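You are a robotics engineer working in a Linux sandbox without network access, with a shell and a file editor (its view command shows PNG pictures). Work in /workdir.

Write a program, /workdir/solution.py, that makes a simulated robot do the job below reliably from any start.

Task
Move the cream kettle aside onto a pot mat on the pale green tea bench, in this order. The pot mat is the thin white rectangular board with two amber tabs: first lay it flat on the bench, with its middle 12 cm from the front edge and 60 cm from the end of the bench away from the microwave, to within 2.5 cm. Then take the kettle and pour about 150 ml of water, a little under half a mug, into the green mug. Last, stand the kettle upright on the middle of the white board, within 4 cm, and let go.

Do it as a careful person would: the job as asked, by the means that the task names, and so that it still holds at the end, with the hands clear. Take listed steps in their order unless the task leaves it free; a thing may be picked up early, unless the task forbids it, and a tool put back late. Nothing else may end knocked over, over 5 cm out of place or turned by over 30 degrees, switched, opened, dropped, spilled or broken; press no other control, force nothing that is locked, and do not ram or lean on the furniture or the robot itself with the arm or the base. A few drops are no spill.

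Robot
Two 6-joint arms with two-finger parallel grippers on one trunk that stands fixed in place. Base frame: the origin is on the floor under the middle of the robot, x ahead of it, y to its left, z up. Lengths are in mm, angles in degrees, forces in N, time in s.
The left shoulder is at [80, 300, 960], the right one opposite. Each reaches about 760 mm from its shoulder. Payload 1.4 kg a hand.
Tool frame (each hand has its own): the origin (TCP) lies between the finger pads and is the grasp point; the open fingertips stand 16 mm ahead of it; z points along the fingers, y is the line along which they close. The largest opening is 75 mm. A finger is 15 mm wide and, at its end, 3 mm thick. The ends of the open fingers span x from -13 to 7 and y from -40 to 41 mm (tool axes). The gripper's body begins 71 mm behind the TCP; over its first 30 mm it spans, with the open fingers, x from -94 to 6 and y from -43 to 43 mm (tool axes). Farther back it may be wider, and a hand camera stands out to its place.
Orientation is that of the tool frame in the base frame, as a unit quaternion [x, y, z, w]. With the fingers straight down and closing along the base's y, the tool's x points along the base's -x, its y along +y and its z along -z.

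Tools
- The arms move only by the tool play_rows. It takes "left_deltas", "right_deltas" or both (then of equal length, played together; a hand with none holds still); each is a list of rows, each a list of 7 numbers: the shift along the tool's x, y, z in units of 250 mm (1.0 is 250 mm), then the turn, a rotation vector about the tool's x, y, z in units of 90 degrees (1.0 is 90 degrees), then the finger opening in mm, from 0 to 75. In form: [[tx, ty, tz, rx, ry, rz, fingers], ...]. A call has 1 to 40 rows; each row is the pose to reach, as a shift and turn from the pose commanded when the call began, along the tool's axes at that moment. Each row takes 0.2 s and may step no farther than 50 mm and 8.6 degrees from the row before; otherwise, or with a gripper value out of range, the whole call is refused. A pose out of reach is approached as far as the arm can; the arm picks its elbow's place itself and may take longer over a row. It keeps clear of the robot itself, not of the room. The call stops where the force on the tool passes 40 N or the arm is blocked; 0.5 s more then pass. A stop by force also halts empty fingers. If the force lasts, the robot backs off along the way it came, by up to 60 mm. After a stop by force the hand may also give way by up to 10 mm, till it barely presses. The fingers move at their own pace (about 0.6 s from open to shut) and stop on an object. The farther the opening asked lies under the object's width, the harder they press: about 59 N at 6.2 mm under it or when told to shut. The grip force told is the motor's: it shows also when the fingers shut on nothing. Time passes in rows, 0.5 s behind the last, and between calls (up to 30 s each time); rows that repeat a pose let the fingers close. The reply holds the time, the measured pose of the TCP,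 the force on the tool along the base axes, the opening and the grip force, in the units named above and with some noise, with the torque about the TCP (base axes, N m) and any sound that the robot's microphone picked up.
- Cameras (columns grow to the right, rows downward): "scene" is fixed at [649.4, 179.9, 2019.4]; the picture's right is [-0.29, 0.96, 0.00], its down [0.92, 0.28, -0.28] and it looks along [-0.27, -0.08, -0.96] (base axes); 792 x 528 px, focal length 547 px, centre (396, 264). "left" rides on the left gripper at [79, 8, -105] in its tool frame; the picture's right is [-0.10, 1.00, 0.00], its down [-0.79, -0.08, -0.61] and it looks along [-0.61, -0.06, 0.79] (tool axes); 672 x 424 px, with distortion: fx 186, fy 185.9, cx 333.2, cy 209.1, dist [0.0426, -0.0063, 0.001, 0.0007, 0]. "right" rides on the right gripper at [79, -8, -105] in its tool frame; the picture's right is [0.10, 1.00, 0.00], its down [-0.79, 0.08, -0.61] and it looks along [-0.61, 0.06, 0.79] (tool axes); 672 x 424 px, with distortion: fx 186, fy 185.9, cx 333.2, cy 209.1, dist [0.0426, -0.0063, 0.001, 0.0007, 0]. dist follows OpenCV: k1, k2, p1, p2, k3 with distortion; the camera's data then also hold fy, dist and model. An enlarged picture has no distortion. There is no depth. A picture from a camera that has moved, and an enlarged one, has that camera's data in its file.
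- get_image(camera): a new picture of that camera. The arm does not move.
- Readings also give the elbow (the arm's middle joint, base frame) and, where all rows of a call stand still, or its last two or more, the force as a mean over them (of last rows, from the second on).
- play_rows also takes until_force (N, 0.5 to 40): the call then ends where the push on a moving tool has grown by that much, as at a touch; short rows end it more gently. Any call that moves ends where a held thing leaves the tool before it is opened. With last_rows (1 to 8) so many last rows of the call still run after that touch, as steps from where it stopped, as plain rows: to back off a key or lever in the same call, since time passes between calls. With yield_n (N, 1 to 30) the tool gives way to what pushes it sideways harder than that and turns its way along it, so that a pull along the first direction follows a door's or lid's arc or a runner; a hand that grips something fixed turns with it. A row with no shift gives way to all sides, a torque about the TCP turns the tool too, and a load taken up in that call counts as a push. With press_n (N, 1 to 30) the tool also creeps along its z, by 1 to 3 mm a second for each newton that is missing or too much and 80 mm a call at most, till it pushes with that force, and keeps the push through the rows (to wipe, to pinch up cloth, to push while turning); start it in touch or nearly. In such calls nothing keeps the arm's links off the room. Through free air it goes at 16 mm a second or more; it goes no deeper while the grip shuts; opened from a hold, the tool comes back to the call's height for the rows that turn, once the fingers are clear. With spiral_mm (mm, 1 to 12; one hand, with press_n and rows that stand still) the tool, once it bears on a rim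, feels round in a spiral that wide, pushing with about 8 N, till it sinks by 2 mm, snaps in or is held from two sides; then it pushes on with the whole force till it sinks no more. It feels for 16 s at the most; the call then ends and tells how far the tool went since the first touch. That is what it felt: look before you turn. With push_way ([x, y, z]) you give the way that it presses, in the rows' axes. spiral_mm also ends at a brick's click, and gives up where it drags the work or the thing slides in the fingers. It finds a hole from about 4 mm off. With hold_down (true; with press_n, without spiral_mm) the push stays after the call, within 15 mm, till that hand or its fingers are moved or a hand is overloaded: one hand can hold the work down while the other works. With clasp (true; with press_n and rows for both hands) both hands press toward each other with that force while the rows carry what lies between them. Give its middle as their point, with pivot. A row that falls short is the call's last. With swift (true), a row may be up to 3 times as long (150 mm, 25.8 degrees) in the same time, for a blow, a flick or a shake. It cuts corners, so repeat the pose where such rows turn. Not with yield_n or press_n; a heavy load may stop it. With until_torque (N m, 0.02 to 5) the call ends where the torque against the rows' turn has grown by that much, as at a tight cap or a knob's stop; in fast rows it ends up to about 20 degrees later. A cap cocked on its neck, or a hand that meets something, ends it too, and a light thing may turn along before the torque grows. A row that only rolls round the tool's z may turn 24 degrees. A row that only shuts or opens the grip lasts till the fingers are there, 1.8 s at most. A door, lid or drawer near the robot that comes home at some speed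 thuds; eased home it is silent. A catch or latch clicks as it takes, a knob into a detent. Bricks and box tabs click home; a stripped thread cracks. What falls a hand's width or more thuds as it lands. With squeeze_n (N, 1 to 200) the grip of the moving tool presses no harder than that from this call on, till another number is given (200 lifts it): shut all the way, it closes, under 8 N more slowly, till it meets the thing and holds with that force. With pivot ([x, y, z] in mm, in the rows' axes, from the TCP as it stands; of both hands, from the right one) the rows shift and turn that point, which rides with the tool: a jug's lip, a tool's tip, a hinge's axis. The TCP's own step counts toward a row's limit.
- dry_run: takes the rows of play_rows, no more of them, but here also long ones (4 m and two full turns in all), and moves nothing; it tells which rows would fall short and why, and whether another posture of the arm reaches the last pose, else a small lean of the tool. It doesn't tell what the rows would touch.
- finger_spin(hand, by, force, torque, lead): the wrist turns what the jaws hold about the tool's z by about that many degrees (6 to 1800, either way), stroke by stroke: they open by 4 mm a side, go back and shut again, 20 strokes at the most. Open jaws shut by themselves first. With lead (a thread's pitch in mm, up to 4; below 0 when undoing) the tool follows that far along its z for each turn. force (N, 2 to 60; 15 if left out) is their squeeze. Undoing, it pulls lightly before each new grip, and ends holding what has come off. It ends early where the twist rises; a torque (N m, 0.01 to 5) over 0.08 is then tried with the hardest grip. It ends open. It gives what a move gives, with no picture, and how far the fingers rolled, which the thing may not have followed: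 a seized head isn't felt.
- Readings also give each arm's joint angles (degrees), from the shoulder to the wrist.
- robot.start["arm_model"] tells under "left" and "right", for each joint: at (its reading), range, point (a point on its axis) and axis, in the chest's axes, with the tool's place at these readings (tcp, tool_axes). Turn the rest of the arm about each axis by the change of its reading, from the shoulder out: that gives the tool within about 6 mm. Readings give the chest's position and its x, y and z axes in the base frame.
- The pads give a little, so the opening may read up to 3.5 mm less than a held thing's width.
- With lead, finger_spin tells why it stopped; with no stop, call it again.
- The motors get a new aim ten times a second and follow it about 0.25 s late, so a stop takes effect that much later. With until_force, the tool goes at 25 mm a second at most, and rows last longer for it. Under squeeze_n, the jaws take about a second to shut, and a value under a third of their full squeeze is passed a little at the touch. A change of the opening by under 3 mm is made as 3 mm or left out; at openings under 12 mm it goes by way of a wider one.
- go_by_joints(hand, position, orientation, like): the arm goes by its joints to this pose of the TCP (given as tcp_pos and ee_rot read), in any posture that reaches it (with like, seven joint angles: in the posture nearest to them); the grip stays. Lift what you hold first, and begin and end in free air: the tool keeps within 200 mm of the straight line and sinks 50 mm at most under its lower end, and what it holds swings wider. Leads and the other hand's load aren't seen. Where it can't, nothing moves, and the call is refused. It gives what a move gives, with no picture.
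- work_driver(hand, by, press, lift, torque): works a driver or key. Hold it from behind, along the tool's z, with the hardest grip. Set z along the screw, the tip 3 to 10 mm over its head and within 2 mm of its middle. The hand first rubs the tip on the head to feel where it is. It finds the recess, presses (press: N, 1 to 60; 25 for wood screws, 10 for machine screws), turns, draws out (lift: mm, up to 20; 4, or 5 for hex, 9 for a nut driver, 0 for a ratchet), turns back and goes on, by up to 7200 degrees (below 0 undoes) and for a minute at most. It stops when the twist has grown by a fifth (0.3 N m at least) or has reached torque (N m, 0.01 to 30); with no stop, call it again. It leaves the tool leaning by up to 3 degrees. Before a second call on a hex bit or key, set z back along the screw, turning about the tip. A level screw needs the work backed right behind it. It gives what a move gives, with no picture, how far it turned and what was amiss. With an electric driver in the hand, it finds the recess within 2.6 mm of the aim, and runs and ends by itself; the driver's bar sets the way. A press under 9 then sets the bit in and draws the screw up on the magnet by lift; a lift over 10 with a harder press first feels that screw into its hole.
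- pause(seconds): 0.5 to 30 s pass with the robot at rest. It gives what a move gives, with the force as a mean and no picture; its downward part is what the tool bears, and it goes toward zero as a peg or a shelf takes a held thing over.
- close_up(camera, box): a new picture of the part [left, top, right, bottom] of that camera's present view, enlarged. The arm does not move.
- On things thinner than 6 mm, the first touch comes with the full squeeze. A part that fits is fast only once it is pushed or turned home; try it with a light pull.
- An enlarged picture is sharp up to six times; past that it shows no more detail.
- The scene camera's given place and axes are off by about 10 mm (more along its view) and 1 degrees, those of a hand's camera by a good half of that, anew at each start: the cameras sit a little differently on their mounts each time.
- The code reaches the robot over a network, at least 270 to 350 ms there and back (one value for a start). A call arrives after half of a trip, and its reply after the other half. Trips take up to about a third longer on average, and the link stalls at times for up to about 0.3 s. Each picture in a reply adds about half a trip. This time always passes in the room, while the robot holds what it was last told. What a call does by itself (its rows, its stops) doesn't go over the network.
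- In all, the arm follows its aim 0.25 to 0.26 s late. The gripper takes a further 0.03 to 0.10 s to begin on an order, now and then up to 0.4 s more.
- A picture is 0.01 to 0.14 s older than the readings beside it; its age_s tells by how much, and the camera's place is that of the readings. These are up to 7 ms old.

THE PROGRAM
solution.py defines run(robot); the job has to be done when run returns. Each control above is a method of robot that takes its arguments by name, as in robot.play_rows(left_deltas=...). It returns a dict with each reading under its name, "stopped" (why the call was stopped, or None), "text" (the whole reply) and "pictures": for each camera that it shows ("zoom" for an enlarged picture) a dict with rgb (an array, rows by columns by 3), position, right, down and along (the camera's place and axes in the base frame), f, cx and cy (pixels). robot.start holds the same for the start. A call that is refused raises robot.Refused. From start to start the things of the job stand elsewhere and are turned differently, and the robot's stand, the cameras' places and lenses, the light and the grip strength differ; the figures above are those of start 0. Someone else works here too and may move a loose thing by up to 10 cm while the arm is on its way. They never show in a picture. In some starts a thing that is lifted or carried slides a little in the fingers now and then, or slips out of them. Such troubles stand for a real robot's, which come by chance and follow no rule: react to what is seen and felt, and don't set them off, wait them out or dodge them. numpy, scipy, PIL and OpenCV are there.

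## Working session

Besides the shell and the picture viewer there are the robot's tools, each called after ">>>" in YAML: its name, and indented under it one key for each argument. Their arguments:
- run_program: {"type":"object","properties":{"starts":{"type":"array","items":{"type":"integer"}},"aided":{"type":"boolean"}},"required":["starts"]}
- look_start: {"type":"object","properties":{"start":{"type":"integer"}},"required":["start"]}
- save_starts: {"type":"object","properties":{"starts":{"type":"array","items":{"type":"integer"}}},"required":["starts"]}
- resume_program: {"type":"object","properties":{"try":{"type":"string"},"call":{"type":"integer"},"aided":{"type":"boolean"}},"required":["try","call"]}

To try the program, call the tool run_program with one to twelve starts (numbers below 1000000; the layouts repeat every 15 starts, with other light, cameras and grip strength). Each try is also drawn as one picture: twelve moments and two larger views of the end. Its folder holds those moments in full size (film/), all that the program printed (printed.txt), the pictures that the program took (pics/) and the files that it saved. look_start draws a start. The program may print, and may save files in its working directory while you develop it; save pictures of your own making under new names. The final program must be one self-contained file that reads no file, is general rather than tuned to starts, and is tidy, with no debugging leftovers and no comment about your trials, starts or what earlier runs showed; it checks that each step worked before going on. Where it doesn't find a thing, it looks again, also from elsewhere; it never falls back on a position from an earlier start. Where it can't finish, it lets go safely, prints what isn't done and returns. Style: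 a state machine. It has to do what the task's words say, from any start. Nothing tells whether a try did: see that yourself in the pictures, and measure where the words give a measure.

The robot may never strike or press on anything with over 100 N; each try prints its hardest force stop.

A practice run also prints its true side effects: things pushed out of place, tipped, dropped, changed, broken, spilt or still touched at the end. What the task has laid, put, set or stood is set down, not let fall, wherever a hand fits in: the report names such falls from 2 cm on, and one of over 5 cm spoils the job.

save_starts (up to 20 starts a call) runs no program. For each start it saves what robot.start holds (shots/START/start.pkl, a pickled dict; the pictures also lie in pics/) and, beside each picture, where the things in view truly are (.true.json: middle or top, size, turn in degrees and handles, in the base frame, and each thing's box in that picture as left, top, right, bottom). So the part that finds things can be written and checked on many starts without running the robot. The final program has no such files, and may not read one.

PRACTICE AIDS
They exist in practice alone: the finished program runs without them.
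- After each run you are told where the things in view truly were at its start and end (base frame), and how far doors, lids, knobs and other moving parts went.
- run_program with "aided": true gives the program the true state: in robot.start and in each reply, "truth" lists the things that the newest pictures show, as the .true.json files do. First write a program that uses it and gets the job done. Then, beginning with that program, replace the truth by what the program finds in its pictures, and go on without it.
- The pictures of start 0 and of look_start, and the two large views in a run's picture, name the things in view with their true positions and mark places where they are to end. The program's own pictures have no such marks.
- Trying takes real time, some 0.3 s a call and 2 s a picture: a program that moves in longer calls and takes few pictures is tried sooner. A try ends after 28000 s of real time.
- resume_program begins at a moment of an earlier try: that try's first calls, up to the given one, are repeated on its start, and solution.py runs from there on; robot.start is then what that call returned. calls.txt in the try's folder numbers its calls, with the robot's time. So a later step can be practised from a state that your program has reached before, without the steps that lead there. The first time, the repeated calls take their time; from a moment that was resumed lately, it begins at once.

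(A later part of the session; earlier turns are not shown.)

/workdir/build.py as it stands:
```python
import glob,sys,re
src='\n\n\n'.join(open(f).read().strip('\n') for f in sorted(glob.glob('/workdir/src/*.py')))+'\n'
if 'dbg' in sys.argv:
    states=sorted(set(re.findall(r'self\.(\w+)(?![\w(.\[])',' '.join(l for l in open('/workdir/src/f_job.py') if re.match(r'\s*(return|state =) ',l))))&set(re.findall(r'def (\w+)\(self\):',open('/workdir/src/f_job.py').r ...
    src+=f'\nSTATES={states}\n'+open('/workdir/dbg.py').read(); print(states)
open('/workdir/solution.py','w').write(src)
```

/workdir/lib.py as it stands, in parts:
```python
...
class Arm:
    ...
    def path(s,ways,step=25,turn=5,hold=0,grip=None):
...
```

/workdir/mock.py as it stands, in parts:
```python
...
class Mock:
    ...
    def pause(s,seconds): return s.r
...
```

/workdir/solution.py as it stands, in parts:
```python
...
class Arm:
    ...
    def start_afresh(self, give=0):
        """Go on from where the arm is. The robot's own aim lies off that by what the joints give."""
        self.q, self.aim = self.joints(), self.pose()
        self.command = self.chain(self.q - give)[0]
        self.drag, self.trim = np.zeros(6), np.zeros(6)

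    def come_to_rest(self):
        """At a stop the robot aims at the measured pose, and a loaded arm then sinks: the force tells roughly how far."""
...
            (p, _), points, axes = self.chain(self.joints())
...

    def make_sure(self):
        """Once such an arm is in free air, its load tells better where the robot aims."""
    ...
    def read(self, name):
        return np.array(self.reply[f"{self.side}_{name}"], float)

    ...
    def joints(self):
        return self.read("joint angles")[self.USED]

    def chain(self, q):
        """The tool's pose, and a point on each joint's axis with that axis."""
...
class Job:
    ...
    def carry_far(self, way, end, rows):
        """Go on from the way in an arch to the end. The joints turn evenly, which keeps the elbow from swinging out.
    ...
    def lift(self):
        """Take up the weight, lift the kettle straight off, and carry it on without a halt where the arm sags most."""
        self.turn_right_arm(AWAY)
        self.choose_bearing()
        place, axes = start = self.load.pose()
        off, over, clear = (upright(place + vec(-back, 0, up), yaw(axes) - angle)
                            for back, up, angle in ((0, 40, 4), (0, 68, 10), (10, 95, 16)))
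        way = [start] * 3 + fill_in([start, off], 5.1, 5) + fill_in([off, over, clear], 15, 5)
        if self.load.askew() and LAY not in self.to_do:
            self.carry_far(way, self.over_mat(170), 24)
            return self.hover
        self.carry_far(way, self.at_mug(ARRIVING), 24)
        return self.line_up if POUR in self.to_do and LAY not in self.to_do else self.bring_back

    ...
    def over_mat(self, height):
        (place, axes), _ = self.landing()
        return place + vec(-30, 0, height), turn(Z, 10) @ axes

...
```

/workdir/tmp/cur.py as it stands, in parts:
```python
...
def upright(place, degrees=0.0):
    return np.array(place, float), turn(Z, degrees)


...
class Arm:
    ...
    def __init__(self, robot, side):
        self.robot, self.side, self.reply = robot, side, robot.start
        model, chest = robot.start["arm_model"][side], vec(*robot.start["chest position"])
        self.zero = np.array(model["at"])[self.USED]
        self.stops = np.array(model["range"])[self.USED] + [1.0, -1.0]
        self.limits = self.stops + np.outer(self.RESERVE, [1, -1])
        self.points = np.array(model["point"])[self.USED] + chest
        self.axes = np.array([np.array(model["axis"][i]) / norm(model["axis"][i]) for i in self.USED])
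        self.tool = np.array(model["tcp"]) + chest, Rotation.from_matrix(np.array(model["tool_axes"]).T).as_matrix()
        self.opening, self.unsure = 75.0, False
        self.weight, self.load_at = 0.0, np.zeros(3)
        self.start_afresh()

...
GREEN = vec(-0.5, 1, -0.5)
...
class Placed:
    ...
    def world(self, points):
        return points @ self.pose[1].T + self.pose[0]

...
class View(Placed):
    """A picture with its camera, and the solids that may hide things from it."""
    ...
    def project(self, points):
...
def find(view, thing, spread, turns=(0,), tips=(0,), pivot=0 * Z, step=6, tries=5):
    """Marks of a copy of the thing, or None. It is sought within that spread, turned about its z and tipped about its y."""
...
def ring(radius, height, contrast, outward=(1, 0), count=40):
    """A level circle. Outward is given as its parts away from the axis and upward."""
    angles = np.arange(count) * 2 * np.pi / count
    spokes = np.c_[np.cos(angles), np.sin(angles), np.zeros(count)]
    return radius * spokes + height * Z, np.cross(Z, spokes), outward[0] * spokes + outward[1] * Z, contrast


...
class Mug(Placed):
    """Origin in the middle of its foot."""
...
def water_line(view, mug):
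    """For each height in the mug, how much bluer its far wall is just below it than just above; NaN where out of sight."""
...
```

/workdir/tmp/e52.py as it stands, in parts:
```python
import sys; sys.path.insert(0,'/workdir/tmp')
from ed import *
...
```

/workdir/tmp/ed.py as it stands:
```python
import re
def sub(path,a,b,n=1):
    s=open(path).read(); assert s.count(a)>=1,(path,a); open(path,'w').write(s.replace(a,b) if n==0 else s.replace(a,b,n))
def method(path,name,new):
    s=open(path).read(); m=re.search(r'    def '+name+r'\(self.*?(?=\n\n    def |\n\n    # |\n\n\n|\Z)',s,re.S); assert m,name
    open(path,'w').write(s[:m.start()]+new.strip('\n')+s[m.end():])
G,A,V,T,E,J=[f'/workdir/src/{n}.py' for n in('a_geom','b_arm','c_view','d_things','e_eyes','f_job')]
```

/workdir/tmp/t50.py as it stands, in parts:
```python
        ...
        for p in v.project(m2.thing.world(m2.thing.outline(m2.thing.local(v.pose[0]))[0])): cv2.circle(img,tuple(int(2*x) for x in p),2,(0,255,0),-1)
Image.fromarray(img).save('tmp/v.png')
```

```bash
cd /workdir && cat > tmp/e53.py <<'EOF'
import sys; sys.path.insert(0,'/workdir/tmp')
from ed import *
method(A,'come_to_rest','''
    def come_to_rest(self):
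        """At a stop the robot aims at the measured pose, and a loaded arm then sinks: the force tells roughly how far."""
        self.reply, give = self.robot.pause(seconds=0.5), 0
        if self.weight > 0:
            (p, _), points, axes = self.chain(self.joints())
            give = (np.cross(axes, p - points) @ self.read("force") / 1000 + axes @ self.read("moment")) / self.STIFFNESS
            self.weight, self.unsure = np.clip(-self.read("force")[2], 0, self.weight), True
        self.start_afresh(give)
''')
sub(J,'''            self.carry_far(way, self.over_mat(170), 24)
            return self.bring_back''','''            self.carry_far(way, self.over_mat(170), 24)
            return self.hover''')
EOF
python3 tmp/e53.py && awk 'length>128' src/*.py; python3 build.py && python3 -c "import solution" && python3 -m pyflakes solution.py 2>&1 | head -3; cp solution.py tmp/solution_080.py; rm -rf tmp/src_080; cp -r src tmp/src_080
```

```text
python3.13: No module named pyflakes
```

>>> run_program:
  starts: [137,138,139,140,141,142,143,144,145,146,147,148]

```text
start 137: the program ran to its end; ended at 296 s after 122 calls; force stops 0; side effects: none; picture: runs/080_start137/film.png
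truly, at the start (base frame, mm): place mat blank middle [417.0, -126.0, 902.0], turned -90.0 degrees; tea bench top [608.0, 200.0, 900.0], turned -90.0 degrees; kettle middle [688.0, 187.0, 1014.0], turned -90.0 degrees; mug middle [421.0, 360.0, 947.0], turned 23.0 degrees; teaspoon middle [409.0, -420.0, 907.0], turned -90.0 degrees; microwave timer dial middle [438.0, 517.0, 997.0], turned to 0.0 degrees (shut 0.0, open 300.0); microwave power dial middle [438.0, 517.0, 1094.0], turned to 180.0 degrees (shut 0.0, open 180.0); kitchen scale tare button middle [481.0, -455.0, 919.0], slid to -0.0 (shut 0.0, open 2.0); kettle switch middle [591.0, 163.0, 938.0], turned to 0.0 degrees (shut 0.0, open 14.0); kitchen scale middle [567.0, -400.0, 909.0], turned -90.0 degrees; tea bench first drawer middle [511.0, 530.0, 797.0], slid to 0.0 (shut 0.0, open 320.0); kettle lid middle [689.0, 215.0, 1115.0], turned to -0.0 degrees (shut 0.0, open 82.0); kettle base middle [688.0, 218.0, 911.0], turned -90.0 degrees
truly, at the end (base frame, mm): place mat blank middle [453.0, 47.0, 902.0], turned -91.0 degrees; tea bench top [608.0, 200.0, 900.0], turned -90.0 degrees; kettle middle [441.0, 11.0, 1002.0], turned -97.0 degrees; mug middle [421.0, 360.0, 947.0], turned 23.0 degrees; kettle switch middle [343.0, -1.0, 926.0], turned to 0.0 degrees (shut 0.0, open 14.0); kettle lid middle [445.0, 39.0, 1103.0], turned to -0.0 degrees (shut 0.0, open 82.0); teaspoon middle [409.0, -420.0, 907.0], turned -90.0 degrees; kitchen scale tare button middle [481.0, -455.0, 919.0], slid to -0.0 (shut 0.0, open 2.0); toaster cancel button middle [582.0, -70.0, 938.0], slid to -0.0 (shut 0.0, open 2.0); toaster browning dial middle [579.0, -130.0, 938.0], turned to 100.0 degrees (shut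 0.0, open 250.0); tea bench second drawer middle [511.0, -130.0, 797.0], slid to 0.0 (shut 0.0, open 320.0); kitchen scale middle [567.0, -400.0, 909.0], turned -90.0 degrees; toaster lever middle [688.0, -100.0, 1026.0], slid to -0.0 (shut 0.0, open 76.0); toaster middle [719.0, -100.0, 995.0], turned -90.0 degrees
truly, parts that move: microwave timer dial turns from 0 (shut) to 300 (open) degrees: 0 at the start, 0 to 0 on the way, 0 at the end; microwave power dial turns from 0 (shut) to 180 (open) degrees: 180 at the start, 180 to 180 on the way, 180 at the end; kitchen scale tare button slides from 0 (shut) to 2 (open) mm: -0 at the start, -0 to -0 on the way, -0 at the end; kettle switch turns from 0 (shut) to 14 (open) degrees: 0 at the start, 0 to 0 on the way, 0 at the end; tea bench first drawer slides from 0 (shut) to 320 (open) mm: 0 at the start, 0 to 0 on the way, 0 at the end; kettle lid turns from 0 (shut) to 82 (open) degrees: -0 at the start, -0 to -0 on the way, -0 at the end; toaster browning dial turns from 0 (shut) to 250 (open) degrees: 100 at the start, 100 to 100 on the way, 100 at the end; toaster cancel button slides from 0 (shut) to 2 (open) mm: -0 at the start, -0 to -0 on the way, -0 at the end
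All done.

start 138: the program ran to its end; ended at 238 s after 97 calls; force stops 0; side effects: none; picture: runs/080_start138/film.png
truly, at the start (base frame, mm): place mat blank middle [436.0, -195.0, 902.0], turned -90.0 degrees; tea bench top [608.0, 100.0, 900.0], turned -90.0 degrees; kettle middle [688.0, 87.0, 1014.0], turned -90.0 degrees; mug middle [488.0, 242.0, 947.0], turned -6.0 degrees; microwave timer dial middle [438.0, 417.0, 997.0], turned to 0.0 degrees (shut 0.0, open 300.0); teaspoon middle [370.0, -461.0, 907.0], turned -90.0 degrees; microwave power dial middle [438.0, 417.0, 1094.0], turned to 180.0 degrees (shut 0.0, open 180.0); kitchen scale tare button middle [442.0, -496.0, 919.0], slid to -0.0 (shut 0.0, open 2.0); kitchen scale middle [528.0, -441.0, 909.0], turned -90.0 degrees; tea bench first drawer middle [511.0, 430.0, 797.0], slid to 0.0 (shut 0.0, open 320.0); microwave door middle [466.0, 646.0, 1041.0], turned to 0.0 degrees (shut 0.0, open 100.0); kettle switch middle [591.0, 63.0, 938.0], turned to 0.0 degrees (shut 0.0, open 14.0); kitchen door lever middle [-31.0, 563.0, 1021.0], turned to -0.0 degrees (shut 0.0, open 40.0); tea bench second drawer middle [511.0, -230.0, 797.0], slid to 0.0 (shut 0.0, open 320.0); toaster browning dial middle [540.0, -171.0, 938.0], turned to 100.0 degrees (shut 0.0, open 250.0); kettle lid middle [689.0, 115.0, 1115.0], turned to -0.0 degrees (shut 0.0, open 82.0)
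truly, at the end (base frame, mm): place mat blank middle [446.0, -48.0, 902.0], turned -90.0 degrees; tea bench top [608.0, 100.0, 900.0], turned -90.0 degrees; kettle middle [436.0, -62.0, 1002.0], turned -98.0 degrees; mug middle [488.0, 242.0, 947.0], turned -6.0 degrees; kettle switch middle [337.0, -72.0, 926.0], turned to 0.0 degrees (shut 0.0, open 14.0); kettle lid middle [441.0, -35.0, 1103.0], turned to -0.0 degrees (shut 0.0, open 82.0); teaspoon middle [370.0, -461.0, 907.0], turned -90.0 degrees; toaster browning dial middle [540.0, -171.0, 938.0], turned to 100.0 degrees (shut 0.0, open 250.0); kitchen scale tare button middle [442.0, -496.0, 919.0], slid to -0.0 (shut 0.0, open 2.0); toaster cancel button middle [543.0, -111.0, 938.0], slid to -0.0 (shut 0.0, open 2.0); kitchen scale middle [528.0, -441.0, 909.0], turned -90.0 degrees; tea bench second drawer middle [511.0, -230.0, 797.0], slid to 0.0 (shut 0.0, open 320.0); toaster lever middle [649.0, -141.0, 1026.0], slid to -0.0 (shut 0.0, open 76.0); toaster middle [680.0, -141.0, 995.0], turned -90.0 degrees
truly, parts that move: microwave timer dial turns from 0 (shut) to 300 (open) degrees: 0 at the start, 0 to 0 on the way, 0 at the end; microwave power dial turns from 0 (shut) to 180 (open) degrees: 180 at the start, 180 to 180 on the way, 180 at the end; kitchen scale tare button slides from 0 (shut) to 2 (open) mm: -0 at the start, -0 to -0 on the way, -0 at the end; tea bench first drawer slides from 0 (shut) to 320 (open) mm: 0 at the start, 0 to 0 on the way, 0 at the end; microwave door turns from 0 (shut) to 100 (open) degrees: 0 at the start, 0 to 0 on the way, 0 at the end; kettle switch turns from 0 (shut) to 14 (open) degrees: 0 at the start, 0 to 0 on the way, 0 at the end; kitchen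 door lever turns from 0 (shut) to 40 (open) degrees: -0 at the start, -0 to -0 on the way, -0 at the end; tea bench second drawer slides from 0 (shut) to 320 (open) mm: 0 at the start, 0 to 0 on the way, 0 at the end
All done.

start 139: the program ran to its end; ended at 235 s after 95 calls; force stops 0; side effects: none; picture: runs/080_start139/film.png
truly, at the start (base frame, mm): place mat blank middle [389.0, -240.0, 902.0], turned -90.0 degrees; tea bench top [608.0, 100.0, 900.0], turned -90.0 degrees; kettle middle [688.0, 87.0, 1014.0], turned -90.0 degrees; mug middle [418.0, 216.0, 947.0], turned 9.0 degrees; microwave timer dial middle [438.0, 417.0, 997.0], turned to 0.0 degrees (shut 0.0, open 300.0); microwave power dial middle [438.0, 417.0, 1094.0], turned to 180.0 degrees (shut 0.0, open 180.0); teaspoon middle [370.0, -546.0, 907.0], turned -90.0 degrees; kitchen scale middle [528.0, -526.0, 909.0], turned -90.0 degrees; tea bench first drawer middle [511.0, 430.0, 797.0], slid to 0.0 (shut 0.0, open 320.0); toaster browning dial middle [540.0, -256.0, 938.0], turned to 100.0 degrees (shut 0.0, open 250.0); microwave door middle [466.0, 646.0, 1041.0], turned to 0.0 degrees (shut 0.0, open 100.0); kettle switch middle [591.0, 63.0, 938.0], turned to 0.0 degrees (shut 0.0, open 14.0); toaster cancel button middle [543.0, -196.0, 938.0], slid to -0.0 (shut 0.0, open 2.0); tea bench second drawer middle [511.0, -230.0, 797.0], slid to 0.0 (shut 0.0, open 320.0); kitchen door lever middle [-31.0, 563.0, 1021.0], turned to -0.0 degrees (shut 0.0, open 40.0); kettle lid middle [689.0, 115.0, 1115.0], turned to -0.0 degrees (shut 0.0, open 82.0)
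truly, at the end (base frame, mm): place mat blank middle [452.0, -44.0, 902.0], turned -91.0 degrees; tea bench top [608.0, 100.0, 900.0], turned -90.0 degrees; kettle middle [444.0, -70.0, 1002.0], turned -97.0 degrees; mug middle [418.0, 216.0, 947.0], turned 9.0 degrees; kettle switch middle [345.0, -83.0, 926.0], turned to 0.0 degrees (shut 0.0, open 14.0); kettle lid middle [448.0, -43.0, 1103.0], turned to -0.0 degrees (shut 0.0, open 82.0); teaspoon middle [370.0, -546.0, 907.0], turned -90.0 degrees; kitchen scale tare button middle [442.0, -581.0, 919.0], slid to -0.0 (shut 0.0, open 2.0); kitchen scale middle [528.0, -526.0, 909.0], turned -90.0 degrees; tea bench second drawer middle [511.0, -230.0, 797.0], slid to 0.0 (shut 0.0, open 320.0); toaster lever middle [649.0, -226.0, 1026.0], slid to -0.0 (shut 0.0, open 76.0); toaster middle [680.0, -226.0, 995.0], turned -90.0 degrees
truly, parts that move: microwave timer dial turns from 0 (shut) to 300 (open) degrees: 0 at the start, 0 to 0 on the way, 0 at the end; microwave power dial turns from 0 (shut) to 180 (open) degrees: 180 at the start, 180 to 180 on the way, 180 at the end; tea bench first drawer slides from 0 (shut) to 320 (open) mm: 0 at the start, 0 to 0 on the way, 0 at the end; toaster browning dial turns from 0 (shut) to 250 (open) degrees: 100 at the start, 100 to 100 on the way, 100 at the end; microwave door turns from 0 (shut) to 100 (open) degrees: 0 at the start, 0 to 0 on the way, 0 at the end; kettle switch turns from 0 (shut) to 14 (open) degrees: 0 at the start, 0 to 0 on the way, 0 at the end; toaster cancel button slides from 0 (shut) to 2 (open) mm: -0 at the start, -0 to -0 on the way, -0 at the end; tea bench second drawer slides from 0 (shut) to 320 (open) mm: 0 at the start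, 0 to 0 on the way, 0 at the end
All done.

start 140: the program ran to its end; ended at 237 s after 93 calls; force stops 0; side effects: none; picture: runs/080_start140/film.png
truly, at the start (base frame, mm): place mat blank middle [455.0, -251.0, 902.0], turned -90.0 degrees; tea bench top [608.0, 150.0, 900.0], turned -90.0 degrees; kettle middle [688.0, 137.0, 1014.0], turned -90.0 degrees; mug middle [456.0, 331.0, 947.0], turned 135.0 degrees; microwave timer dial middle [438.0, 467.0, 997.0], turned to 0.0 degrees (shut 0.0, open 300.0); teaspoon middle [416.0, -470.0, 907.0], turned -90.0 degrees; microwave power dial middle [438.0, 467.0, 1094.0], turned to 180.0 degrees (shut 0.0, open 180.0); kettle switch middle [591.0, 113.0, 938.0], turned to 0.0 degrees (shut 0.0, open 14.0); kitchen scale middle [574.0, -450.0, 909.0], turned -90.0 degrees; tea bench first drawer middle [511.0, 480.0, 797.0], slid to 0.0 (shut 0.0, open 320.0); kettle lid middle [689.0, 165.0, 1115.0], turned to -0.0 degrees (shut 0.0, open 82.0); kettle base middle [688.0, 168.0, 911.0], turned -90.0 degrees; microwave door middle [466.0, 696.0, 1041.0], turned to 0.0 degrees (shut 0.0, open 100.0)
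truly, at the end (base frame, mm): place mat blank middle [453.0, -1.0, 902.0], turned -92.0 degrees; tea bench top [608.0, 150.0, 900.0], turned -90.0 degrees; kettle middle [446.0, -17.0, 1002.0], turned -97.0 degrees; mug middle [456.0, 331.0, 947.0], turned 135.0 degrees; kettle switch middle [347.0, -29.0, 926.0], turned to 0.0 degrees (shut 0.0, open 14.0); kettle lid middle [450.0, 10.0, 1103.0], turned to -0.0 degrees (shut 0.0, open 82.0); teaspoon middle [416.0, -470.0, 907.0], turned -90.0 degrees; kitchen scale tare button middle [488.0, -505.0, 919.0], slid to -0.0 (shut 0.0, open 2.0); toaster browning dial middle [586.0, -180.0, 938.0], turned to 100.0 degrees (shut 0.0, open 250.0); tea bench second drawer middle [511.0, -180.0, 797.0], slid to 0.0 (shut 0.0, open 320.0); kitchen scale middle [574.0, -450.0, 909.0], turned -90.0 degrees; toaster lever middle [695.0, -150.0, 1026.0], slid to -0.0 (shut 0.0, open 76.0); toaster middle [726.0, -150.0, 995.0], turned -90.0 degrees
truly, parts that move: microwave timer dial turns from 0 (shut) to 300 (open) degrees: 0 at the start, 0 to 0 on the way, 0 at the end; microwave power dial turns from 0 (shut) to 180 (open) degrees: 180 at the start, 180 to 180 on the way, 180 at the end; kettle switch turns from 0 (shut) to 14 (open) degrees: 0 at the start, 0 to 0 on the way, 0 at the end; tea bench first drawer slides from 0 (shut) to 320 (open) mm: 0 at the start, 0 to 0 on the way, 0 at the end; kettle lid turns from 0 (shut) to 82 (open) degrees: -0 at the start, -0 to -0 on the way, -0 at the end; microwave door turns from 0 (shut) to 100 (open) degrees: 0 at the start, 0 to 0 on the way, 0 at the end; toaster browning dial turns from 0 (shut) to 250 (open) degrees: 100 at the start, 100 to 100 on the way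, 100 at the end; toaster cancel button slides from 0 (shut) to 2 (open) mm: -0 at the start, -0 to -0 on the way, -0 at the end
All done.

start 141: the program ran to its end; ended at 226 s after 94 calls; force stops 0; side effects: none; picture: runs/080_start141/film.png
truly, at the start (base frame, mm): place mat blank middle [424.0, -221.0, 902.0], turned -90.0 degrees; tea bench top [608.0, 100.0, 900.0], turned -90.0 degrees; kettle middle [688.0, 87.0, 1014.0], turned -90.0 degrees; mug middle [481.0, 261.0, 947.0], turned 175.0 degrees; microwave timer dial middle [438.0, 417.0, 997.0], turned to 0.0 degrees (shut 0.0, open 300.0); teaspoon middle [345.0, -520.0, 907.0], turned -90.0 degrees; microwave power dial middle [438.0, 417.0, 1094.0], turned to 180.0 degrees (shut 0.0, open 180.0); kitchen scale middle [503.0, -500.0, 909.0], turned -90.0 degrees; tea bench first drawer middle [511.0, 430.0, 797.0], slid to 0.0 (shut 0.0, open 320.0); toaster browning dial middle [515.0, -230.0, 938.0], turned to 100.0 degrees (shut 0.0, open 250.0); kettle switch middle [591.0, 63.0, 938.0], turned to 0.0 degrees (shut 0.0, open 14.0); microwave door middle [466.0, 646.0, 1041.0], turned to 0.0 degrees (shut 0.0, open 100.0); toaster cancel button middle [518.0, -170.0, 938.0], slid to -0.0 (shut 0.0, open 2.0); tea bench second drawer middle [511.0, -230.0, 797.0], slid to 0.0 (shut 0.0, open 320.0); kitchen door lever middle [-31.0, 563.0, 1021.0], turned to -0.0 degrees (shut 0.0, open 40.0); kettle lid middle [689.0, 115.0, 1115.0], turned to -0.0 degrees (shut 0.0, open 82.0)
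truly, at the end (base frame, mm): place mat blank middle [448.0, -47.0, 902.0], turned -92.0 degrees; tea bench top [608.0, 100.0, 900.0], turned -90.0 degrees; kettle middle [440.0, -70.0, 1002.0], turned -98.0 degrees; mug middle [481.0, 261.0, 947.0], turned 175.0 degrees; kettle switch middle [342.0, -80.0, 926.0], turned to 0.0 degrees (shut 0.0, open 14.0); kettle lid middle [445.0, -43.0, 1103.0], turned to -0.0 degrees (shut 0.0, open 82.0); teaspoon middle [345.0, -520.0, 907.0], turned -90.0 degrees; toaster cancel button middle [518.0, -170.0, 938.0], slid to -0.0 (shut 0.0, open 2.0); toaster browning dial middle [515.0, -230.0, 938.0], turned to 100.0 degrees (shut 0.0, open 250.0); kitchen scale tare button middle [417.0, -555.0, 919.0], slid to -0.0 (shut 0.0, open 2.0); kitchen scale middle [503.0, -500.0, 909.0], turned -90.0 degrees; toaster lever middle [624.0, -200.0, 1026.0], slid to -0.0 (shut 0.0, open 76.0); tea bench second drawer middle [511.0, -230.0, 797.0], slid to 0.0 (shut 0.0, open 320.0); toaster middle [655.0, -200.0, 995.0], turned -90.0 degrees
truly, parts that move: microwave timer dial turns from 0 (shut) to 300 (open) degrees: 0 at the start, 0 to 0 on the way, 0 at the end; microwave power dial turns from 0 (shut) to 180 (open) degrees: 180 at the start, 180 to 180 on the way, 180 at the end; tea bench first drawer slides from 0 (shut) to 320 (open) mm: 0 at the start, 0 to 0 on the way, 0 at the end; toaster browning dial turns from 0 (shut) to 250 (open) degrees: 100 at the start, 100 to 100 on the way, 100 at the end; kettle switch turns from 0 (shut) to 14 (open) degrees: 0 at the start, 0 to 0 on the way, 0 at the end; microwave door turns from 0 (shut) to 100 (open) degrees: 0 at the start, 0 to 0 on the way, 0 at the end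; toaster cancel button slides from 0 (shut) to 2 (open) mm: -0 at the start, -0 to -0 on the way, -0 at the end; tea bench second drawer slides from 0 (shut) to 320 (open) mm: 0 at the start, 0 to 0 on the way, 0 at the end
All done.

start 142: the program ran to its end; ended at 205 s after 81 calls; force stops 0; side effects: none; picture: runs/080_start142/film.png
truly, at the start (base frame, mm): place mat blank middle [386.0, -129.0, 902.0], turned -90.0 degrees; tea bench top [608.0, 200.0, 900.0], turned -90.0 degrees; kettle middle [688.0, 187.0, 1014.0], turned -90.0 degrees; mug middle [410.0, 287.0, 947.0], turned -102.0 degrees; teaspoon middle [370.0, -390.0, 907.0], turned -90.0 degrees; kitchen scale tare button middle [442.0, -425.0, 919.0], slid to -0.0 (shut 0.0, open 2.0); microwave timer dial middle [438.0, 517.0, 997.0], turned to 0.0 degrees (shut 0.0, open 300.0); microwave power dial middle [438.0, 517.0, 1094.0], turned to 180.0 degrees (shut 0.0, open 180.0); kitchen scale middle [528.0, -370.0, 909.0], turned -90.0 degrees; kettle switch middle [591.0, 163.0, 938.0], turned to 0.0 degrees (shut 0.0, open 14.0); tea bench first drawer middle [511.0, 530.0, 797.0], slid to 0.0 (shut 0.0, open 320.0); kettle lid middle [689.0, 215.0, 1115.0], turned to -0.0 degrees (shut 0.0, open 82.0); kettle base middle [688.0, 218.0, 911.0], turned -90.0 degrees; toaster cancel button middle [543.0, -40.0, 938.0], slid to -0.0 (shut 0.0, open 2.0)
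truly, at the end (base frame, mm): place mat blank middle [441.0, 60.0, 902.0], turned -90.0 degrees; tea bench top [608.0, 200.0, 900.0], turned -90.0 degrees; kettle middle [431.0, 43.0, 1002.0], turned -99.0 degrees; mug middle [410.0, 287.0, 947.0], turned -102.0 degrees; kettle switch middle [332.0, 35.0, 926.0], turned to 0.0 degrees (shut 0.0, open 14.0); kettle lid middle [436.0, 70.0, 1103.0], turned to -0.0 degrees (shut 0.0, open 82.0); teaspoon middle [370.0, -390.0, 907.0], turned -90.0 degrees; kitchen scale tare button middle [442.0, -425.0, 919.0], slid to -0.0 (shut 0.0, open 2.0); toaster browning dial middle [540.0, -100.0, 938.0], turned to 100.0 degrees (shut 0.0, open 250.0); kitchen scale middle [528.0, -370.0, 909.0], turned -90.0 degrees; tea bench second drawer middle [511.0, -130.0, 797.0], slid to 0.0 (shut 0.0, open 320.0); toaster lever middle [649.0, -70.0, 1026.0], slid to -0.0 (shut 0.0, open 76.0); toaster middle [680.0, -70.0, 995.0], turned -90.0 degrees
truly, parts that move: kitchen scale tare button slides from 0 (shut) to 2 (open) mm: -0 at the start, -0 to -0 on the way, -0 at the end; microwave timer dial turns from 0 (shut) to 300 (open) degrees: 0 at the start, 0 to 0 on the way, 0 at the end; microwave power dial turns from 0 (shut) to 180 (open) degrees: 180 at the start, 180 to 180 on the way, 180 at the end; kettle switch turns from 0 (shut) to 14 (open) degrees: 0 at the start, 0 to 0 on the way, 0 at the end; tea bench first drawer slides from 0 (shut) to 320 (open) mm: 0 at the start, 0 to 0 on the way, 0 at the end; kettle lid turns from 0 (shut) to 82 (open) degrees: -0 at the start, -0 to -0 on the way, -0 at the end; toaster cancel button slides from 0 (shut) to 2 (open) mm: -0 at the start, -0 to -0 on the way, -0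 at the end; toaster browning dial turns from 0 (shut) to 250 (open) degrees: 100 at the start, 100 to 100 on the way, 100 at the end
All done.

start 143: the program ran to its end; ended at 196 s after 78 calls; force stops 0; side effects: none; picture: runs/080_start143/film.png
truly, at the start (base frame, mm): place mat blank middle [509.0, -142.0, 902.0], turned -90.0 degrees; tea bench top [608.0, 150.0, 900.0], turned -90.0 degrees; kettle middle [688.0, 137.0, 1014.0], turned -90.0 degrees; mug middle [478.0, 182.0, 947.0], turned -109.0 degrees; microwave timer dial middle [438.0, 467.0, 997.0], turned to 0.0 degrees (shut 0.0, open 300.0); microwave power dial middle [438.0, 467.0, 1094.0], turned to 180.0 degrees (shut 0.0, open 180.0); teaspoon middle [423.0, -470.0, 907.0], turned -90.0 degrees; kitchen scale tare button middle [495.0, -505.0, 919.0], slid to -0.0 (shut 0.0, open 2.0); kettle switch middle [591.0, 113.0, 938.0], turned to 0.0 degrees (shut 0.0, open 14.0); tea bench first drawer middle [511.0, 480.0, 797.0], slid to 0.0 (shut 0.0, open 320.0); kitchen scale middle [581.0, -450.0, 909.0], turned -90.0 degrees; kettle lid middle [689.0, 165.0, 1115.0], turned to -0.0 degrees (shut 0.0, open 82.0); kettle base middle [688.0, 168.0, 911.0], turned -90.0 degrees; microwave door middle [466.0, 696.0, 1041.0], turned to 0.0 degrees (shut 0.0, open 100.0)
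truly, at the end (base frame, mm): place mat blank middle [453.0, -8.0, 902.0], turned -91.0 degrees; tea bench top [608.0, 150.0, 900.0], turned -90.0 degrees; kettle middle [448.0, -37.0, 1002.0], turned -96.0 degrees; mug middle [478.0, 182.0, 947.0], turned -108.0 degrees; kettle switch middle [349.0, -51.0, 926.0], turned to 0.0 degrees (shut 0.0, open 14.0); kettle lid middle [451.0, -9.0, 1103.0], turned to -0.0 degrees (shut 0.0, open 82.0); teaspoon middle [423.0, -470.0, 907.0], turned -90.0 degrees; kitchen scale tare button middle [495.0, -505.0, 919.0], slid to -0.0 (shut 0.0, open 2.0); toaster cancel button middle [596.0, -120.0, 938.0], slid to -0.0 (shut 0.0, open 2.0); toaster browning dial middle [593.0, -180.0, 938.0], turned to 100.0 degrees (shut 0.0, open 250.0); tea bench second drawer middle [511.0, -180.0, 797.0], slid to 0.0 (shut 0.0, open 320.0); kitchen scale middle [581.0, -450.0, 909.0], turned -90.0 degrees; toaster lever middle [702.0, -150.0, 1026.0], slid to -0.0 (shut 0.0, open 76.0); toaster middle [733.0, -150.0, 995.0], turned -90.0 degrees
truly, parts that move: microwave timer dial turns from 0 (shut) to 300 (open) degrees: 0 at the start, 0 to 0 on the way, 0 at the end; microwave power dial turns from 0 (shut) to 180 (open) degrees: 180 at the start, 180 to 180 on the way, 180 at the end; kitchen scale tare button slides from 0 (shut) to 2 (open) mm: -0 at the start, -0 to -0 on the way, -0 at the end; kettle switch turns from 0 (shut) to 14 (open) degrees: 0 at the start, 0 to 0 on the way, 0 at the end; tea bench first drawer slides from 0 (shut) to 320 (open) mm: 0 at the start, 0 to 0 on the way, 0 at the end; kettle lid turns from 0 (shut) to 82 (open) degrees: -0 at the start, -0 to -0 on the way, -0 at the end; microwave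 door turns from 0 (shut) to 100 (open) degrees: 0 at the start, 0 to 0 on the way, 0 at the end; toaster browning dial turns from 0 (shut) to 250 (open) degrees: 100 at the start, 100 to 100 on the way, 100 at the end
All done.

start 144: the program ran to its end; ended at 227 s after 96 calls; force stops 0; side effects: none; picture: runs/080_start144/film.png
truly, at the start (base frame, mm): place mat blank middle [388.0, -215.0, 902.0], turned -90.0 degrees; tea bench top [608.0, 100.0, 900.0], turned -90.0 degrees; kettle middle [688.0, 87.0, 1014.0], turned -90.0 degrees; mug middle [401.0, 304.0, 947.0], turned 119.0 degrees; microwave timer dial middle [438.0, 417.0, 997.0], turned to 0.0 degrees (shut 0.0, open 300.0); microwave power dial middle [438.0, 417.0, 1094.0], turned to 180.0 degrees (shut 0.0, open 180.0); teaspoon middle [370.0, -466.0, 907.0], turned -90.0 degrees; kitchen scale tare button middle [442.0, -501.0, 919.0], slid to -0.0 (shut 0.0, open 2.0); kitchen scale middle [528.0, -446.0, 909.0], turned -90.0 degrees; tea bench first drawer middle [511.0, 430.0, 797.0], slid to 0.0 (shut 0.0, open 320.0); microwave door middle [466.0, 646.0, 1041.0], turned to 0.0 degrees (shut 0.0, open 100.0); kettle switch middle [591.0, 63.0, 938.0], turned to 0.0 degrees (shut 0.0, open 14.0); kitchen door lever middle [-31.0, 563.0, 1021.0], turned to -0.0 degrees (shut 0.0, open 40.0); toaster browning dial middle [540.0, -176.0, 938.0], turned to 100.0 degrees (shut 0.0, open 250.0); tea bench second drawer middle [511.0, -230.0, 797.0], slid to 0.0 (shut 0.0, open 320.0); kettle lid middle [689.0, 115.0, 1115.0], turned to -0.0 degrees (shut 0.0, open 82.0)
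truly, at the end (base frame, mm): place mat blank middle [440.0, -46.0, 902.0], turned -90.0 degrees; tea bench top [608.0, 100.0, 900.0], turned -90.0 degrees; kettle middle [439.0, -72.0, 1002.0], turned -98.0 degrees; mug middle [401.0, 304.0, 947.0], turned 119.0 degrees; kettle switch middle [340.0, -82.0, 926.0], turned to 0.0 degrees (shut 0.0, open 14.0); kettle lid middle [444.0, -45.0, 1103.0], turned to -0.0 degrees (shut 0.0, open 82.0); teaspoon middle [370.0, -466.0, 907.0], turned -90.0 degrees; toaster browning dial middle [540.0, -176.0, 938.0], turned to 100.0 degrees (shut 0.0, open 250.0); kitchen scale tare button middle [442.0, -501.0, 919.0], slid to -0.0 (shut 0.0, open 2.0); toaster cancel button middle [543.0, -116.0, 938.0], slid to -0.0 (shut 0.0, open 2.0); kitchen scale middle [528.0, -446.0, 909.0], turned -90.0 degrees; toaster lever middle [649.0, -146.0, 1026.0], slid to -0.0 (shut 0.0, open 76.0); tea bench second drawer middle [511.0, -230.0, 797.0], slid to 0.0 (shut 0.0, open 320.0); toaster middle [680.0, -146.0, 995.0], turned -90.0 degrees
truly, parts that move: microwave timer dial turns from 0 (shut) to 300 (open) degrees: 0 at the start, 0 to 0 on the way, 0 at the end; microwave power dial turns from 0 (shut) to 180 (open) degrees: 180 at the start, 180 to 180 on the way, 180 at the end; kitchen scale tare button slides from 0 (shut) to 2 (open) mm: -0 at the start, -0 to -0 on the way, -0 at the end; tea bench first drawer slides from 0 (shut) to 320 (open) mm: 0 at the start, 0 to 0 on the way, 0 at the end; microwave door turns from 0 (shut) to 100 (open) degrees: 0 at the start, 0 to 0 on the way, 0 at the end; kettle switch turns from 0 (shut) to 14 (open) degrees: 0 at the start, 0 to 0 on the way, 0 at the end; kitchen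 door lever turns from 0 (shut) to 40 (open) degrees: -0 at the start, -0 to -0 on the way, -0 at the end; toaster browning dial turns from 0 (shut) to 250 (open) degrees: 100 at the start, 100 to 100 on the way, 100 at the end
All done.

start 145: the program ran to its end; ended at 196 s after 82 calls; force stops 0; side effects: none; picture: runs/080_start145/film.png
truly, at the start (base frame, mm): place mat blank middle [500.0, -113.0, 902.0], turned -90.0 degrees; tea bench top [608.0, 200.0, 900.0], turned -90.0 degrees; kettle middle [688.0, 187.0, 1014.0], turned -90.0 degrees; mug middle [472.0, 335.0, 947.0], turned 75.0 degrees; teaspoon middle [416.0, -420.0, 907.0], turned -90.0 degrees; microwave timer dial middle [438.0, 517.0, 997.0], turned to 0.0 degrees (shut 0.0, open 300.0); microwave power dial middle [438.0, 517.0, 1094.0], turned to 180.0 degrees (shut 0.0, open 180.0); kitchen scale tare button middle [488.0, -455.0, 919.0], slid to -0.0 (shut 0.0, open 2.0); kettle switch middle [591.0, 163.0, 938.0], turned to 0.0 degrees (shut 0.0, open 14.0); kitchen scale middle [574.0, -400.0, 909.0], turned -90.0 degrees; tea bench first drawer middle [511.0, 530.0, 797.0], slid to 0.0 (shut 0.0, open 320.0); kettle lid middle [689.0, 215.0, 1115.0], turned to -0.0 degrees (shut 0.0, open 82.0); kettle base middle [688.0, 218.0, 911.0], turned -90.0 degrees
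truly, at the end (base frame, mm): place mat blank middle [454.0, 46.0, 902.0], turned -92.0 degrees; tea bench top [608.0, 200.0, 900.0], turned -90.0 degrees; kettle middle [447.0, 22.0, 1002.0], turned -99.0 degrees; mug middle [472.0, 335.0, 947.0], turned 75.0 degrees; kettle switch middle [347.0, 14.0, 926.0], turned to 0.0 degrees (shut 0.0, open 14.0); kettle lid middle [452.0, 49.0, 1103.0], turned to -0.0 degrees (shut 0.0, open 82.0); teaspoon middle [416.0, -420.0, 907.0], turned -90.0 degrees; kitchen scale tare button middle [488.0, -455.0, 919.0], slid to -0.0 (shut 0.0, open 2.0); toaster browning dial middle [586.0, -130.0, 938.0], turned to 100.0 degrees (shut 0.0, open 250.0); tea bench second drawer middle [511.0, -130.0, 797.0], slid to 0.0 (shut 0.0, open 320.0); kitchen scale middle [574.0, -400.0, 909.0], turned -90.0 degrees; toaster lever middle [695.0, -100.0, 1026.0], slid to -0.0 (shut 0.0, open 76.0); toaster middle [726.0, -100.0, 995.0], turned -90.0 degrees
truly, parts that move: microwave timer dial turns from 0 (shut) to 300 (open) degrees: 0 at the start, 0 to 0 on the way, 0 at the end; microwave power dial turns from 0 (shut) to 180 (open) degrees: 180 at the start, 180 to 180 on the way, 180 at the end; kitchen scale tare button slides from 0 (shut) to 2 (open) mm: -0 at the start, -0 to -0 on the way, -0 at the end; kettle switch turns from 0 (shut) to 14 (open) degrees: 0 at the start, 0 to 0 on the way, 0 at the end; tea bench first drawer slides from 0 (shut) to 320 (open) mm: 0 at the start, 0 to 0 on the way, 0 at the end; kettle lid turns from 0 (shut) to 82 (open) degrees: -0 at the start, -0 to -0 on the way, -0 at the end; toaster browning dial turns from 0 (shut) to 250 (open) degrees: 100 at the start, 100 to 100 on the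 way, 100 at the end; toaster cancel button slides from 0 (shut) to 2 (open) mm: -0 at the start, -0 to -0 on the way, -0 at the end
All done.

start 146: the program ran to its end; ended at 243 s after 97 calls; force stops 0; side effects: none; picture: runs/080_start146/film.png
truly, at the start (base frame, mm): place mat blank middle [419.0, -180.0, 902.0], turned -90.0 degrees; tea bench top [608.0, 100.0, 900.0], turned -90.0 degrees; kettle middle [688.0, 87.0, 1014.0], turned -90.0 degrees; mug middle [445.0, 179.0, 947.0], turned 7.0 degrees; microwave timer dial middle [438.0, 417.0, 997.0], turned to 0.0 degrees (shut 0.0, open 300.0); teaspoon middle [370.0, -460.0, 907.0], turned -90.0 degrees; microwave power dial middle [438.0, 417.0, 1094.0], turned to 180.0 degrees (shut 0.0, open 180.0); kitchen scale tare button middle [442.0, -495.0, 919.0], slid to -0.0 (shut 0.0, open 2.0); kitchen scale middle [528.0, -440.0, 909.0], turned -90.0 degrees; tea bench first drawer middle [511.0, 430.0, 797.0], slid to 0.0 (shut 0.0, open 320.0); microwave door middle [466.0, 646.0, 1041.0], turned to 0.0 degrees (shut 0.0, open 100.0); kettle switch middle [591.0, 63.0, 938.0], turned to 0.0 degrees (shut 0.0, open 14.0); tea bench second drawer middle [511.0, -230.0, 797.0], slid to 0.0 (shut 0.0, open 320.0); kitchen door lever middle [-31.0, 563.0, 1021.0], turned to -0.0 degrees (shut 0.0, open 40.0); toaster browning dial middle [540.0, -170.0, 938.0], turned to 100.0 degrees (shut 0.0, open 250.0); kettle lid middle [689.0, 115.0, 1115.0], turned to -0.0 degrees (shut 0.0, open 82.0)
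truly, at the end (base frame, mm): place mat blank middle [449.0, -47.0, 902.0], turned -91.0 degrees; tea bench top [608.0, 100.0, 900.0], turned -90.0 degrees; kettle middle [441.0, -68.0, 1002.0], turned -100.0 degrees; mug middle [445.0, 179.0, 947.0], turned 7.0 degrees; kettle switch middle [342.0, -75.0, 926.0], turned to 0.0 degrees (shut 0.0, open 14.0); kettle lid middle [447.0, -40.0, 1103.0], turned to -0.0 degrees (shut 0.0, open 82.0); teaspoon middle [370.0, -460.0, 907.0], turned -90.0 degrees; kitchen scale tare button middle [442.0, -495.0, 919.0], slid to -0.0 (shut 0.0, open 2.0); toaster browning dial middle [540.0, -170.0, 938.0], turned to 100.0 degrees (shut 0.0, open 250.0); toaster cancel button middle [543.0, -110.0, 938.0], slid to -0.0 (shut 0.0, open 2.0); kitchen scale middle [528.0, -440.0, 909.0], turned -90.0 degrees; toaster lever middle [649.0, -140.0, 1026.0], slid to -0.0 (shut 0.0, open 76.0); tea bench second drawer middle [511.0, -230.0, 797.0], slid to 0.0 (shut 0.0, open 320.0); toaster middle [680.0, -140.0, 995.0], turned -90.0 degrees
truly, parts that move: microwave timer dial turns from 0 (shut) to 300 (open) degrees: 0 at the start, 0 to 0 on the way, 0 at the end; microwave power dial turns from 0 (shut) to 180 (open) degrees: 180 at the start, 180 to 180 on the way, 180 at the end; kitchen scale tare button slides from 0 (shut) to 2 (open) mm: -0 at the start, -0 to -0 on the way, -0 at the end; tea bench first drawer slides from 0 (shut) to 320 (open) mm: 0 at the start, 0 to 0 on the way, 0 at the end; microwave door turns from 0 (shut) to 100 (open) degrees: 0 at the start, 0 to 0 on the way, 0 at the end; kettle switch turns from 0 (shut) to 14 (open) degrees: 0 at the start, 0 to 0 on the way, 0 at the end; tea bench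 second drawer slides from 0 (shut) to 320 (open) mm: 0 at the start, 0 to 0 on the way, 0 at the end; kitchen door lever turns from 0 (shut) to 40 (open) degrees: -0 at the start, -0 to -0 on the way, -0 at the end
All done.

start 147: the program ran to its end; ended at 199 s after 80 calls; force stops 0; side effects: none; picture: runs/080_start147/film.png
truly, at the start (base frame, mm): place mat blank middle [383.0, -130.0, 902.0], turned -90.0 degrees; tea bench top [608.0, 100.0, 900.0], turned -90.0 degrees; kettle middle [688.0, 87.0, 1014.0], turned -90.0 degrees; mug middle [425.0, 200.0, 947.0], turned 108.0 degrees; microwave timer dial middle [438.0, 417.0, 997.0], turned to 0.0 degrees (shut 0.0, open 300.0); teaspoon middle [370.0, -458.0, 907.0], turned -90.0 degrees; microwave power dial middle [438.0, 417.0, 1094.0], turned to 180.0 degrees (shut 0.0, open 180.0); kitchen scale tare button middle [442.0, -493.0, 919.0], slid to -0.0 (shut 0.0, open 2.0); kitchen scale middle [528.0, -438.0, 909.0], turned -90.0 degrees; tea bench first drawer middle [511.0, 430.0, 797.0], slid to 0.0 (shut 0.0, open 320.0); microwave door middle [466.0, 646.0, 1041.0], turned to 0.0 degrees (shut 0.0, open 100.0); kettle switch middle [591.0, 63.0, 938.0], turned to 0.0 degrees (shut 0.0, open 14.0); tea bench second drawer middle [511.0, -230.0, 797.0], slid to 0.0 (shut 0.0, open 320.0); toaster browning dial middle [540.0, -168.0, 938.0], turned to 100.0 degrees (shut 0.0, open 250.0); kitchen door lever middle [-31.0, 563.0, 1021.0], turned to -0.0 degrees (shut 0.0, open 40.0); kettle lid middle [689.0, 115.0, 1115.0], turned to -0.0 degrees (shut 0.0, open 82.0)
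truly, at the end (base frame, mm): place mat blank middle [444.0, -45.0, 902.0], turned -90.0 degrees; tea bench top [608.0, 100.0, 900.0], turned -90.0 degrees; kettle middle [438.0, -73.0, 1002.0], turned -98.0 degrees; mug middle [425.0, 200.0, 947.0], turned 108.0 degrees; kettle switch middle [339.0, -84.0, 926.0], turned to 0.0 degrees (shut 0.0, open 14.0); kettle lid middle [442.0, -45.0, 1103.0], turned to -0.0 degrees (shut 0.0, open 82.0); teaspoon middle [370.0, -458.0, 907.0], turned -90.0 degrees; kitchen scale tare button middle [442.0, -493.0, 919.0], slid to -0.0 (shut 0.0, open 2.0); toaster browning dial middle [540.0, -168.0, 938.0], turned to 100.0 degrees (shut 0.0, open 250.0); toaster cancel button middle [543.0, -108.0, 938.0], slid to -0.0 (shut 0.0, open 2.0); kitchen scale middle [528.0, -438.0, 909.0], turned -90.0 degrees; tea bench second drawer middle [511.0, -230.0, 797.0], slid to 0.0 (shut 0.0, open 320.0); toaster lever middle [649.0, -138.0, 1026.0], slid to -0.0 (shut 0.0, open 76.0); toaster middle [680.0, -138.0, 995.0], turned -90.0 degrees
truly, parts that move: microwave timer dial turns from 0 (shut) to 300 (open) degrees: 0 at the start, 0 to 0 on the way, 0 at the end; microwave power dial turns from 0 (shut) to 180 (open) degrees: 180 at the start, 180 to 180 on the way, 180 at the end; kitchen scale tare button slides from 0 (shut) to 2 (open) mm: -0 at the start, -0 to -0 on the way, -0 at the end; tea bench first drawer slides from 0 (shut) to 320 (open) mm: 0 at the start, 0 to 0 on the way, 0 at the end; microwave door turns from 0 (shut) to 100 (open) degrees: 0 at the start, 0 to 0 on the way, 0 at the end; kettle switch turns from 0 (shut) to 14 (open) degrees: 0 at the start, 0 to 0 on the way, 0 at the end; tea bench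 second drawer slides from 0 (shut) to 320 (open) mm: 0 at the start, 0 to 0 on the way, 0 at the end; toaster browning dial turns from 0 (shut) to 250 (open) degrees: 100 at the start, 100 to 100 on the way, 100 at the end
All done.

start 148: the program ran to its end; ended at 203 s after 81 calls; force stops 0; side effects: none; picture: runs/080_start148/film.png
truly, at the start (base frame, mm): place mat blank middle [472.0, -237.0, 902.0], turned -90.0 degrees; tea bench top [608.0, 100.0, 900.0], turned -90.0 degrees; kettle middle [688.0, 87.0, 1014.0], turned -90.0 degrees; mug middle [447.0, 234.0, 947.0], turned 135.0 degrees; microwave timer dial middle [438.0, 417.0, 997.0], turned to 0.0 degrees (shut 0.0, open 300.0); microwave power dial middle [438.0, 417.0, 1094.0], turned to 180.0 degrees (shut 0.0, open 180.0); teaspoon middle [417.0, -520.0, 907.0], turned -90.0 degrees; kitchen scale tare button middle [489.0, -555.0, 919.0], slid to -0.0 (shut 0.0, open 2.0); tea bench first drawer middle [511.0, 430.0, 797.0], slid to 0.0 (shut 0.0, open 320.0); kitchen scale middle [575.0, -500.0, 909.0], turned -90.0 degrees; kettle switch middle [591.0, 63.0, 938.0], turned to 0.0 degrees (shut 0.0, open 14.0); microwave door middle [466.0, 646.0, 1041.0], turned to 0.0 degrees (shut 0.0, open 100.0); kettle lid middle [689.0, 115.0, 1115.0], turned to -0.0 degrees (shut 0.0, open 82.0); tea bench second drawer middle [511.0, -230.0, 797.0], slid to 0.0 (shut 0.0, open 320.0); toaster browning dial middle [587.0, -230.0, 938.0], turned to 100.0 degrees (shut 0.0, open 250.0); kettle base middle [688.0, 118.0, 911.0], turned -90.0 degrees
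truly, at the end (base frame, mm): place mat blank middle [449.0, -49.0, 902.0], turned -91.0 degrees; tea bench top [608.0, 100.0, 900.0], turned -90.0 degrees; kettle middle [443.0, -72.0, 1002.0], turned -96.0 degrees; mug middle [447.0, 234.0, 947.0], turned 135.0 degrees; kettle switch middle [344.0, -85.0, 926.0], turned to 0.0 degrees (shut 0.0, open 14.0); kettle lid middle [446.0, -44.0, 1103.0], turned to -0.0 degrees (shut 0.0, open 82.0); teaspoon middle [417.0, -520.0, 907.0], turned -90.0 degrees; toaster cancel button middle [590.0, -170.0, 938.0], slid to -0.0 (shut 0.0, open 2.0); kitchen scale tare button middle [489.0, -555.0, 919.0], slid to -0.0 (shut 0.0, open 2.0); tea bench second drawer middle [511.0, -230.0, 797.0], slid to 0.0 (shut 0.0, open 320.0); kitchen scale middle [575.0, -500.0, 909.0], turned -90.0 degrees; toaster lever middle [696.0, -200.0, 1026.0], slid to -0.0 (shut 0.0, open 76.0); toaster middle [727.0, -200.0, 995.0], turned -90.0 degrees
truly, parts that move: microwave timer dial turns from 0 (shut) to 300 (open) degrees: 0 at the start, 0 to 0 on the way, 0 at the end; microwave power dial turns from 0 (shut) to 180 (open) degrees: 180 at the start, 180 to 180 on the way, 180 at the end; kitchen scale tare button slides from 0 (shut) to 2 (open) mm: -0 at the start, -0 to -0 on the way, -0 at the end; tea bench first drawer slides from 0 (shut) to 320 (open) mm: 0 at the start, 0 to 0 on the way, 0 at the end; kettle switch turns from 0 (shut) to 14 (open) degrees: 0 at the start, 0 to 0 on the way, 0 at the end; microwave door turns from 0 (shut) to 100 (open) degrees: 0 at the start, 0 to 0 on the way, 0 at the end; kettle lid turns from 0 (shut) to 82 (open) degrees: -0 at the start, -0 to -0 on the way, -0 at the end;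 tea bench second drawer slides from 0 (shut) to 320 (open) mm: 0 at the start, 0 to 0 on the way, 0 at the end
All done.
```

```bash
cd /workdir && cmp solution.py tmp/solution_080.py && echo "solution is the tried version" && cp solution.py tmp/cur.py && cat > tmp/t51.py <<'EOF'
import sys,json,glob,re; sys.path.insert(0,'/workdir/tmp')
from cur import *
from PIL import Image,ImageDraw
MUG={137:(421,360),138:(488,242),139:(418,216),140:(456,331),141:(481,261),142:(410,287),143:(478,182),144:(401,304),145:(472,335),146:(445,179),147:(425,200),148:(447,234)}
def pic(path):
    d=json.load(open(path[:-4]+'.json')); d['rgb']=np.array(Image.open(path).convert('RGB')); return d
M=Image.new('RGB',(4*320,3*240))
for i,(s,m) in enumerate(MUG.items()):
    fs=sorted(glob.glob(f'runs/080_start{s}/pics/*zoom*.png'))
    fs=[f for f in fs if json.load(open(f[:-4]+'.json'))['position'][2]<1700]
    p=pic(fs[-1]); v=View(p,(6,3))
    k=find(v,Mug(upright((*m,900)),(25,25,25,3,3,0)),(40,40,0),step=5)
    w=water_line(v,k.thing); L=Mug.LEVELS[np.nanargmax(w)]
    ml=(L-Mug.FLOOR)*np.pi*(Mug.BORE+.4)**2/1e3
    c=v.project(k.thing.world(60*Z)[None])[0]; r=np.ptp(v.project(k.thing.world(ring(40,95,GREEN)[0])),axis=0).max()*0.85
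    im=Image.fromarray(p['rgb']).crop((c[0]-r*4/3,c[1]-r,c[0]+r*4/3,c[1]+r)).resize((320,240))
    ImageDraw.Draw(im).text((4,4),f'{s}: {L} mm {ml:.0f} ml',fill=(255,0,0)); M.paste(im,(i%4*320,i//4*240))
    n=sum(1 for f in glob.glob(f'runs/080_start{s}/pics/*_left.png'))
    print(s,L,round(ml),round(float(np.nanmax(w)),3),'left pics',n,repr(open(f'runs/080_start{s}/printed.txt').read()))
M.save('tmp/v.png')
EOF
python3 tmp/t51.py
```

```text
solution is the tried version
137 49.0 160 0.109 left pics 11 'All done.\n'
138 48.0 156 0.142 left pics 6 'All done.\n'
139 47.5 154 0.158 left pics 6 'All done.\n'
140 50.0 164 0.134 left pics 5 'All done.\n'
141 47.5 154 0.128 left pics 6 'All done.\n'
142 48.0 156 0.141 left pics 5 'All done.\n'
143 48.0 156 0.128 left pics 5 'All done.\n'
144 45.5 147 0.134 left pics 6 'All done.\n'
145 46.5 151 0.136 left pics 5 'All done.\n'
146 49.0 160 0.151 left pics 6 'All done.\n'
147 45.5 147 0.131 left pics 6 'All done.\n'
148 46.5 151 0.122 left pics 6 'All done.\n'
```

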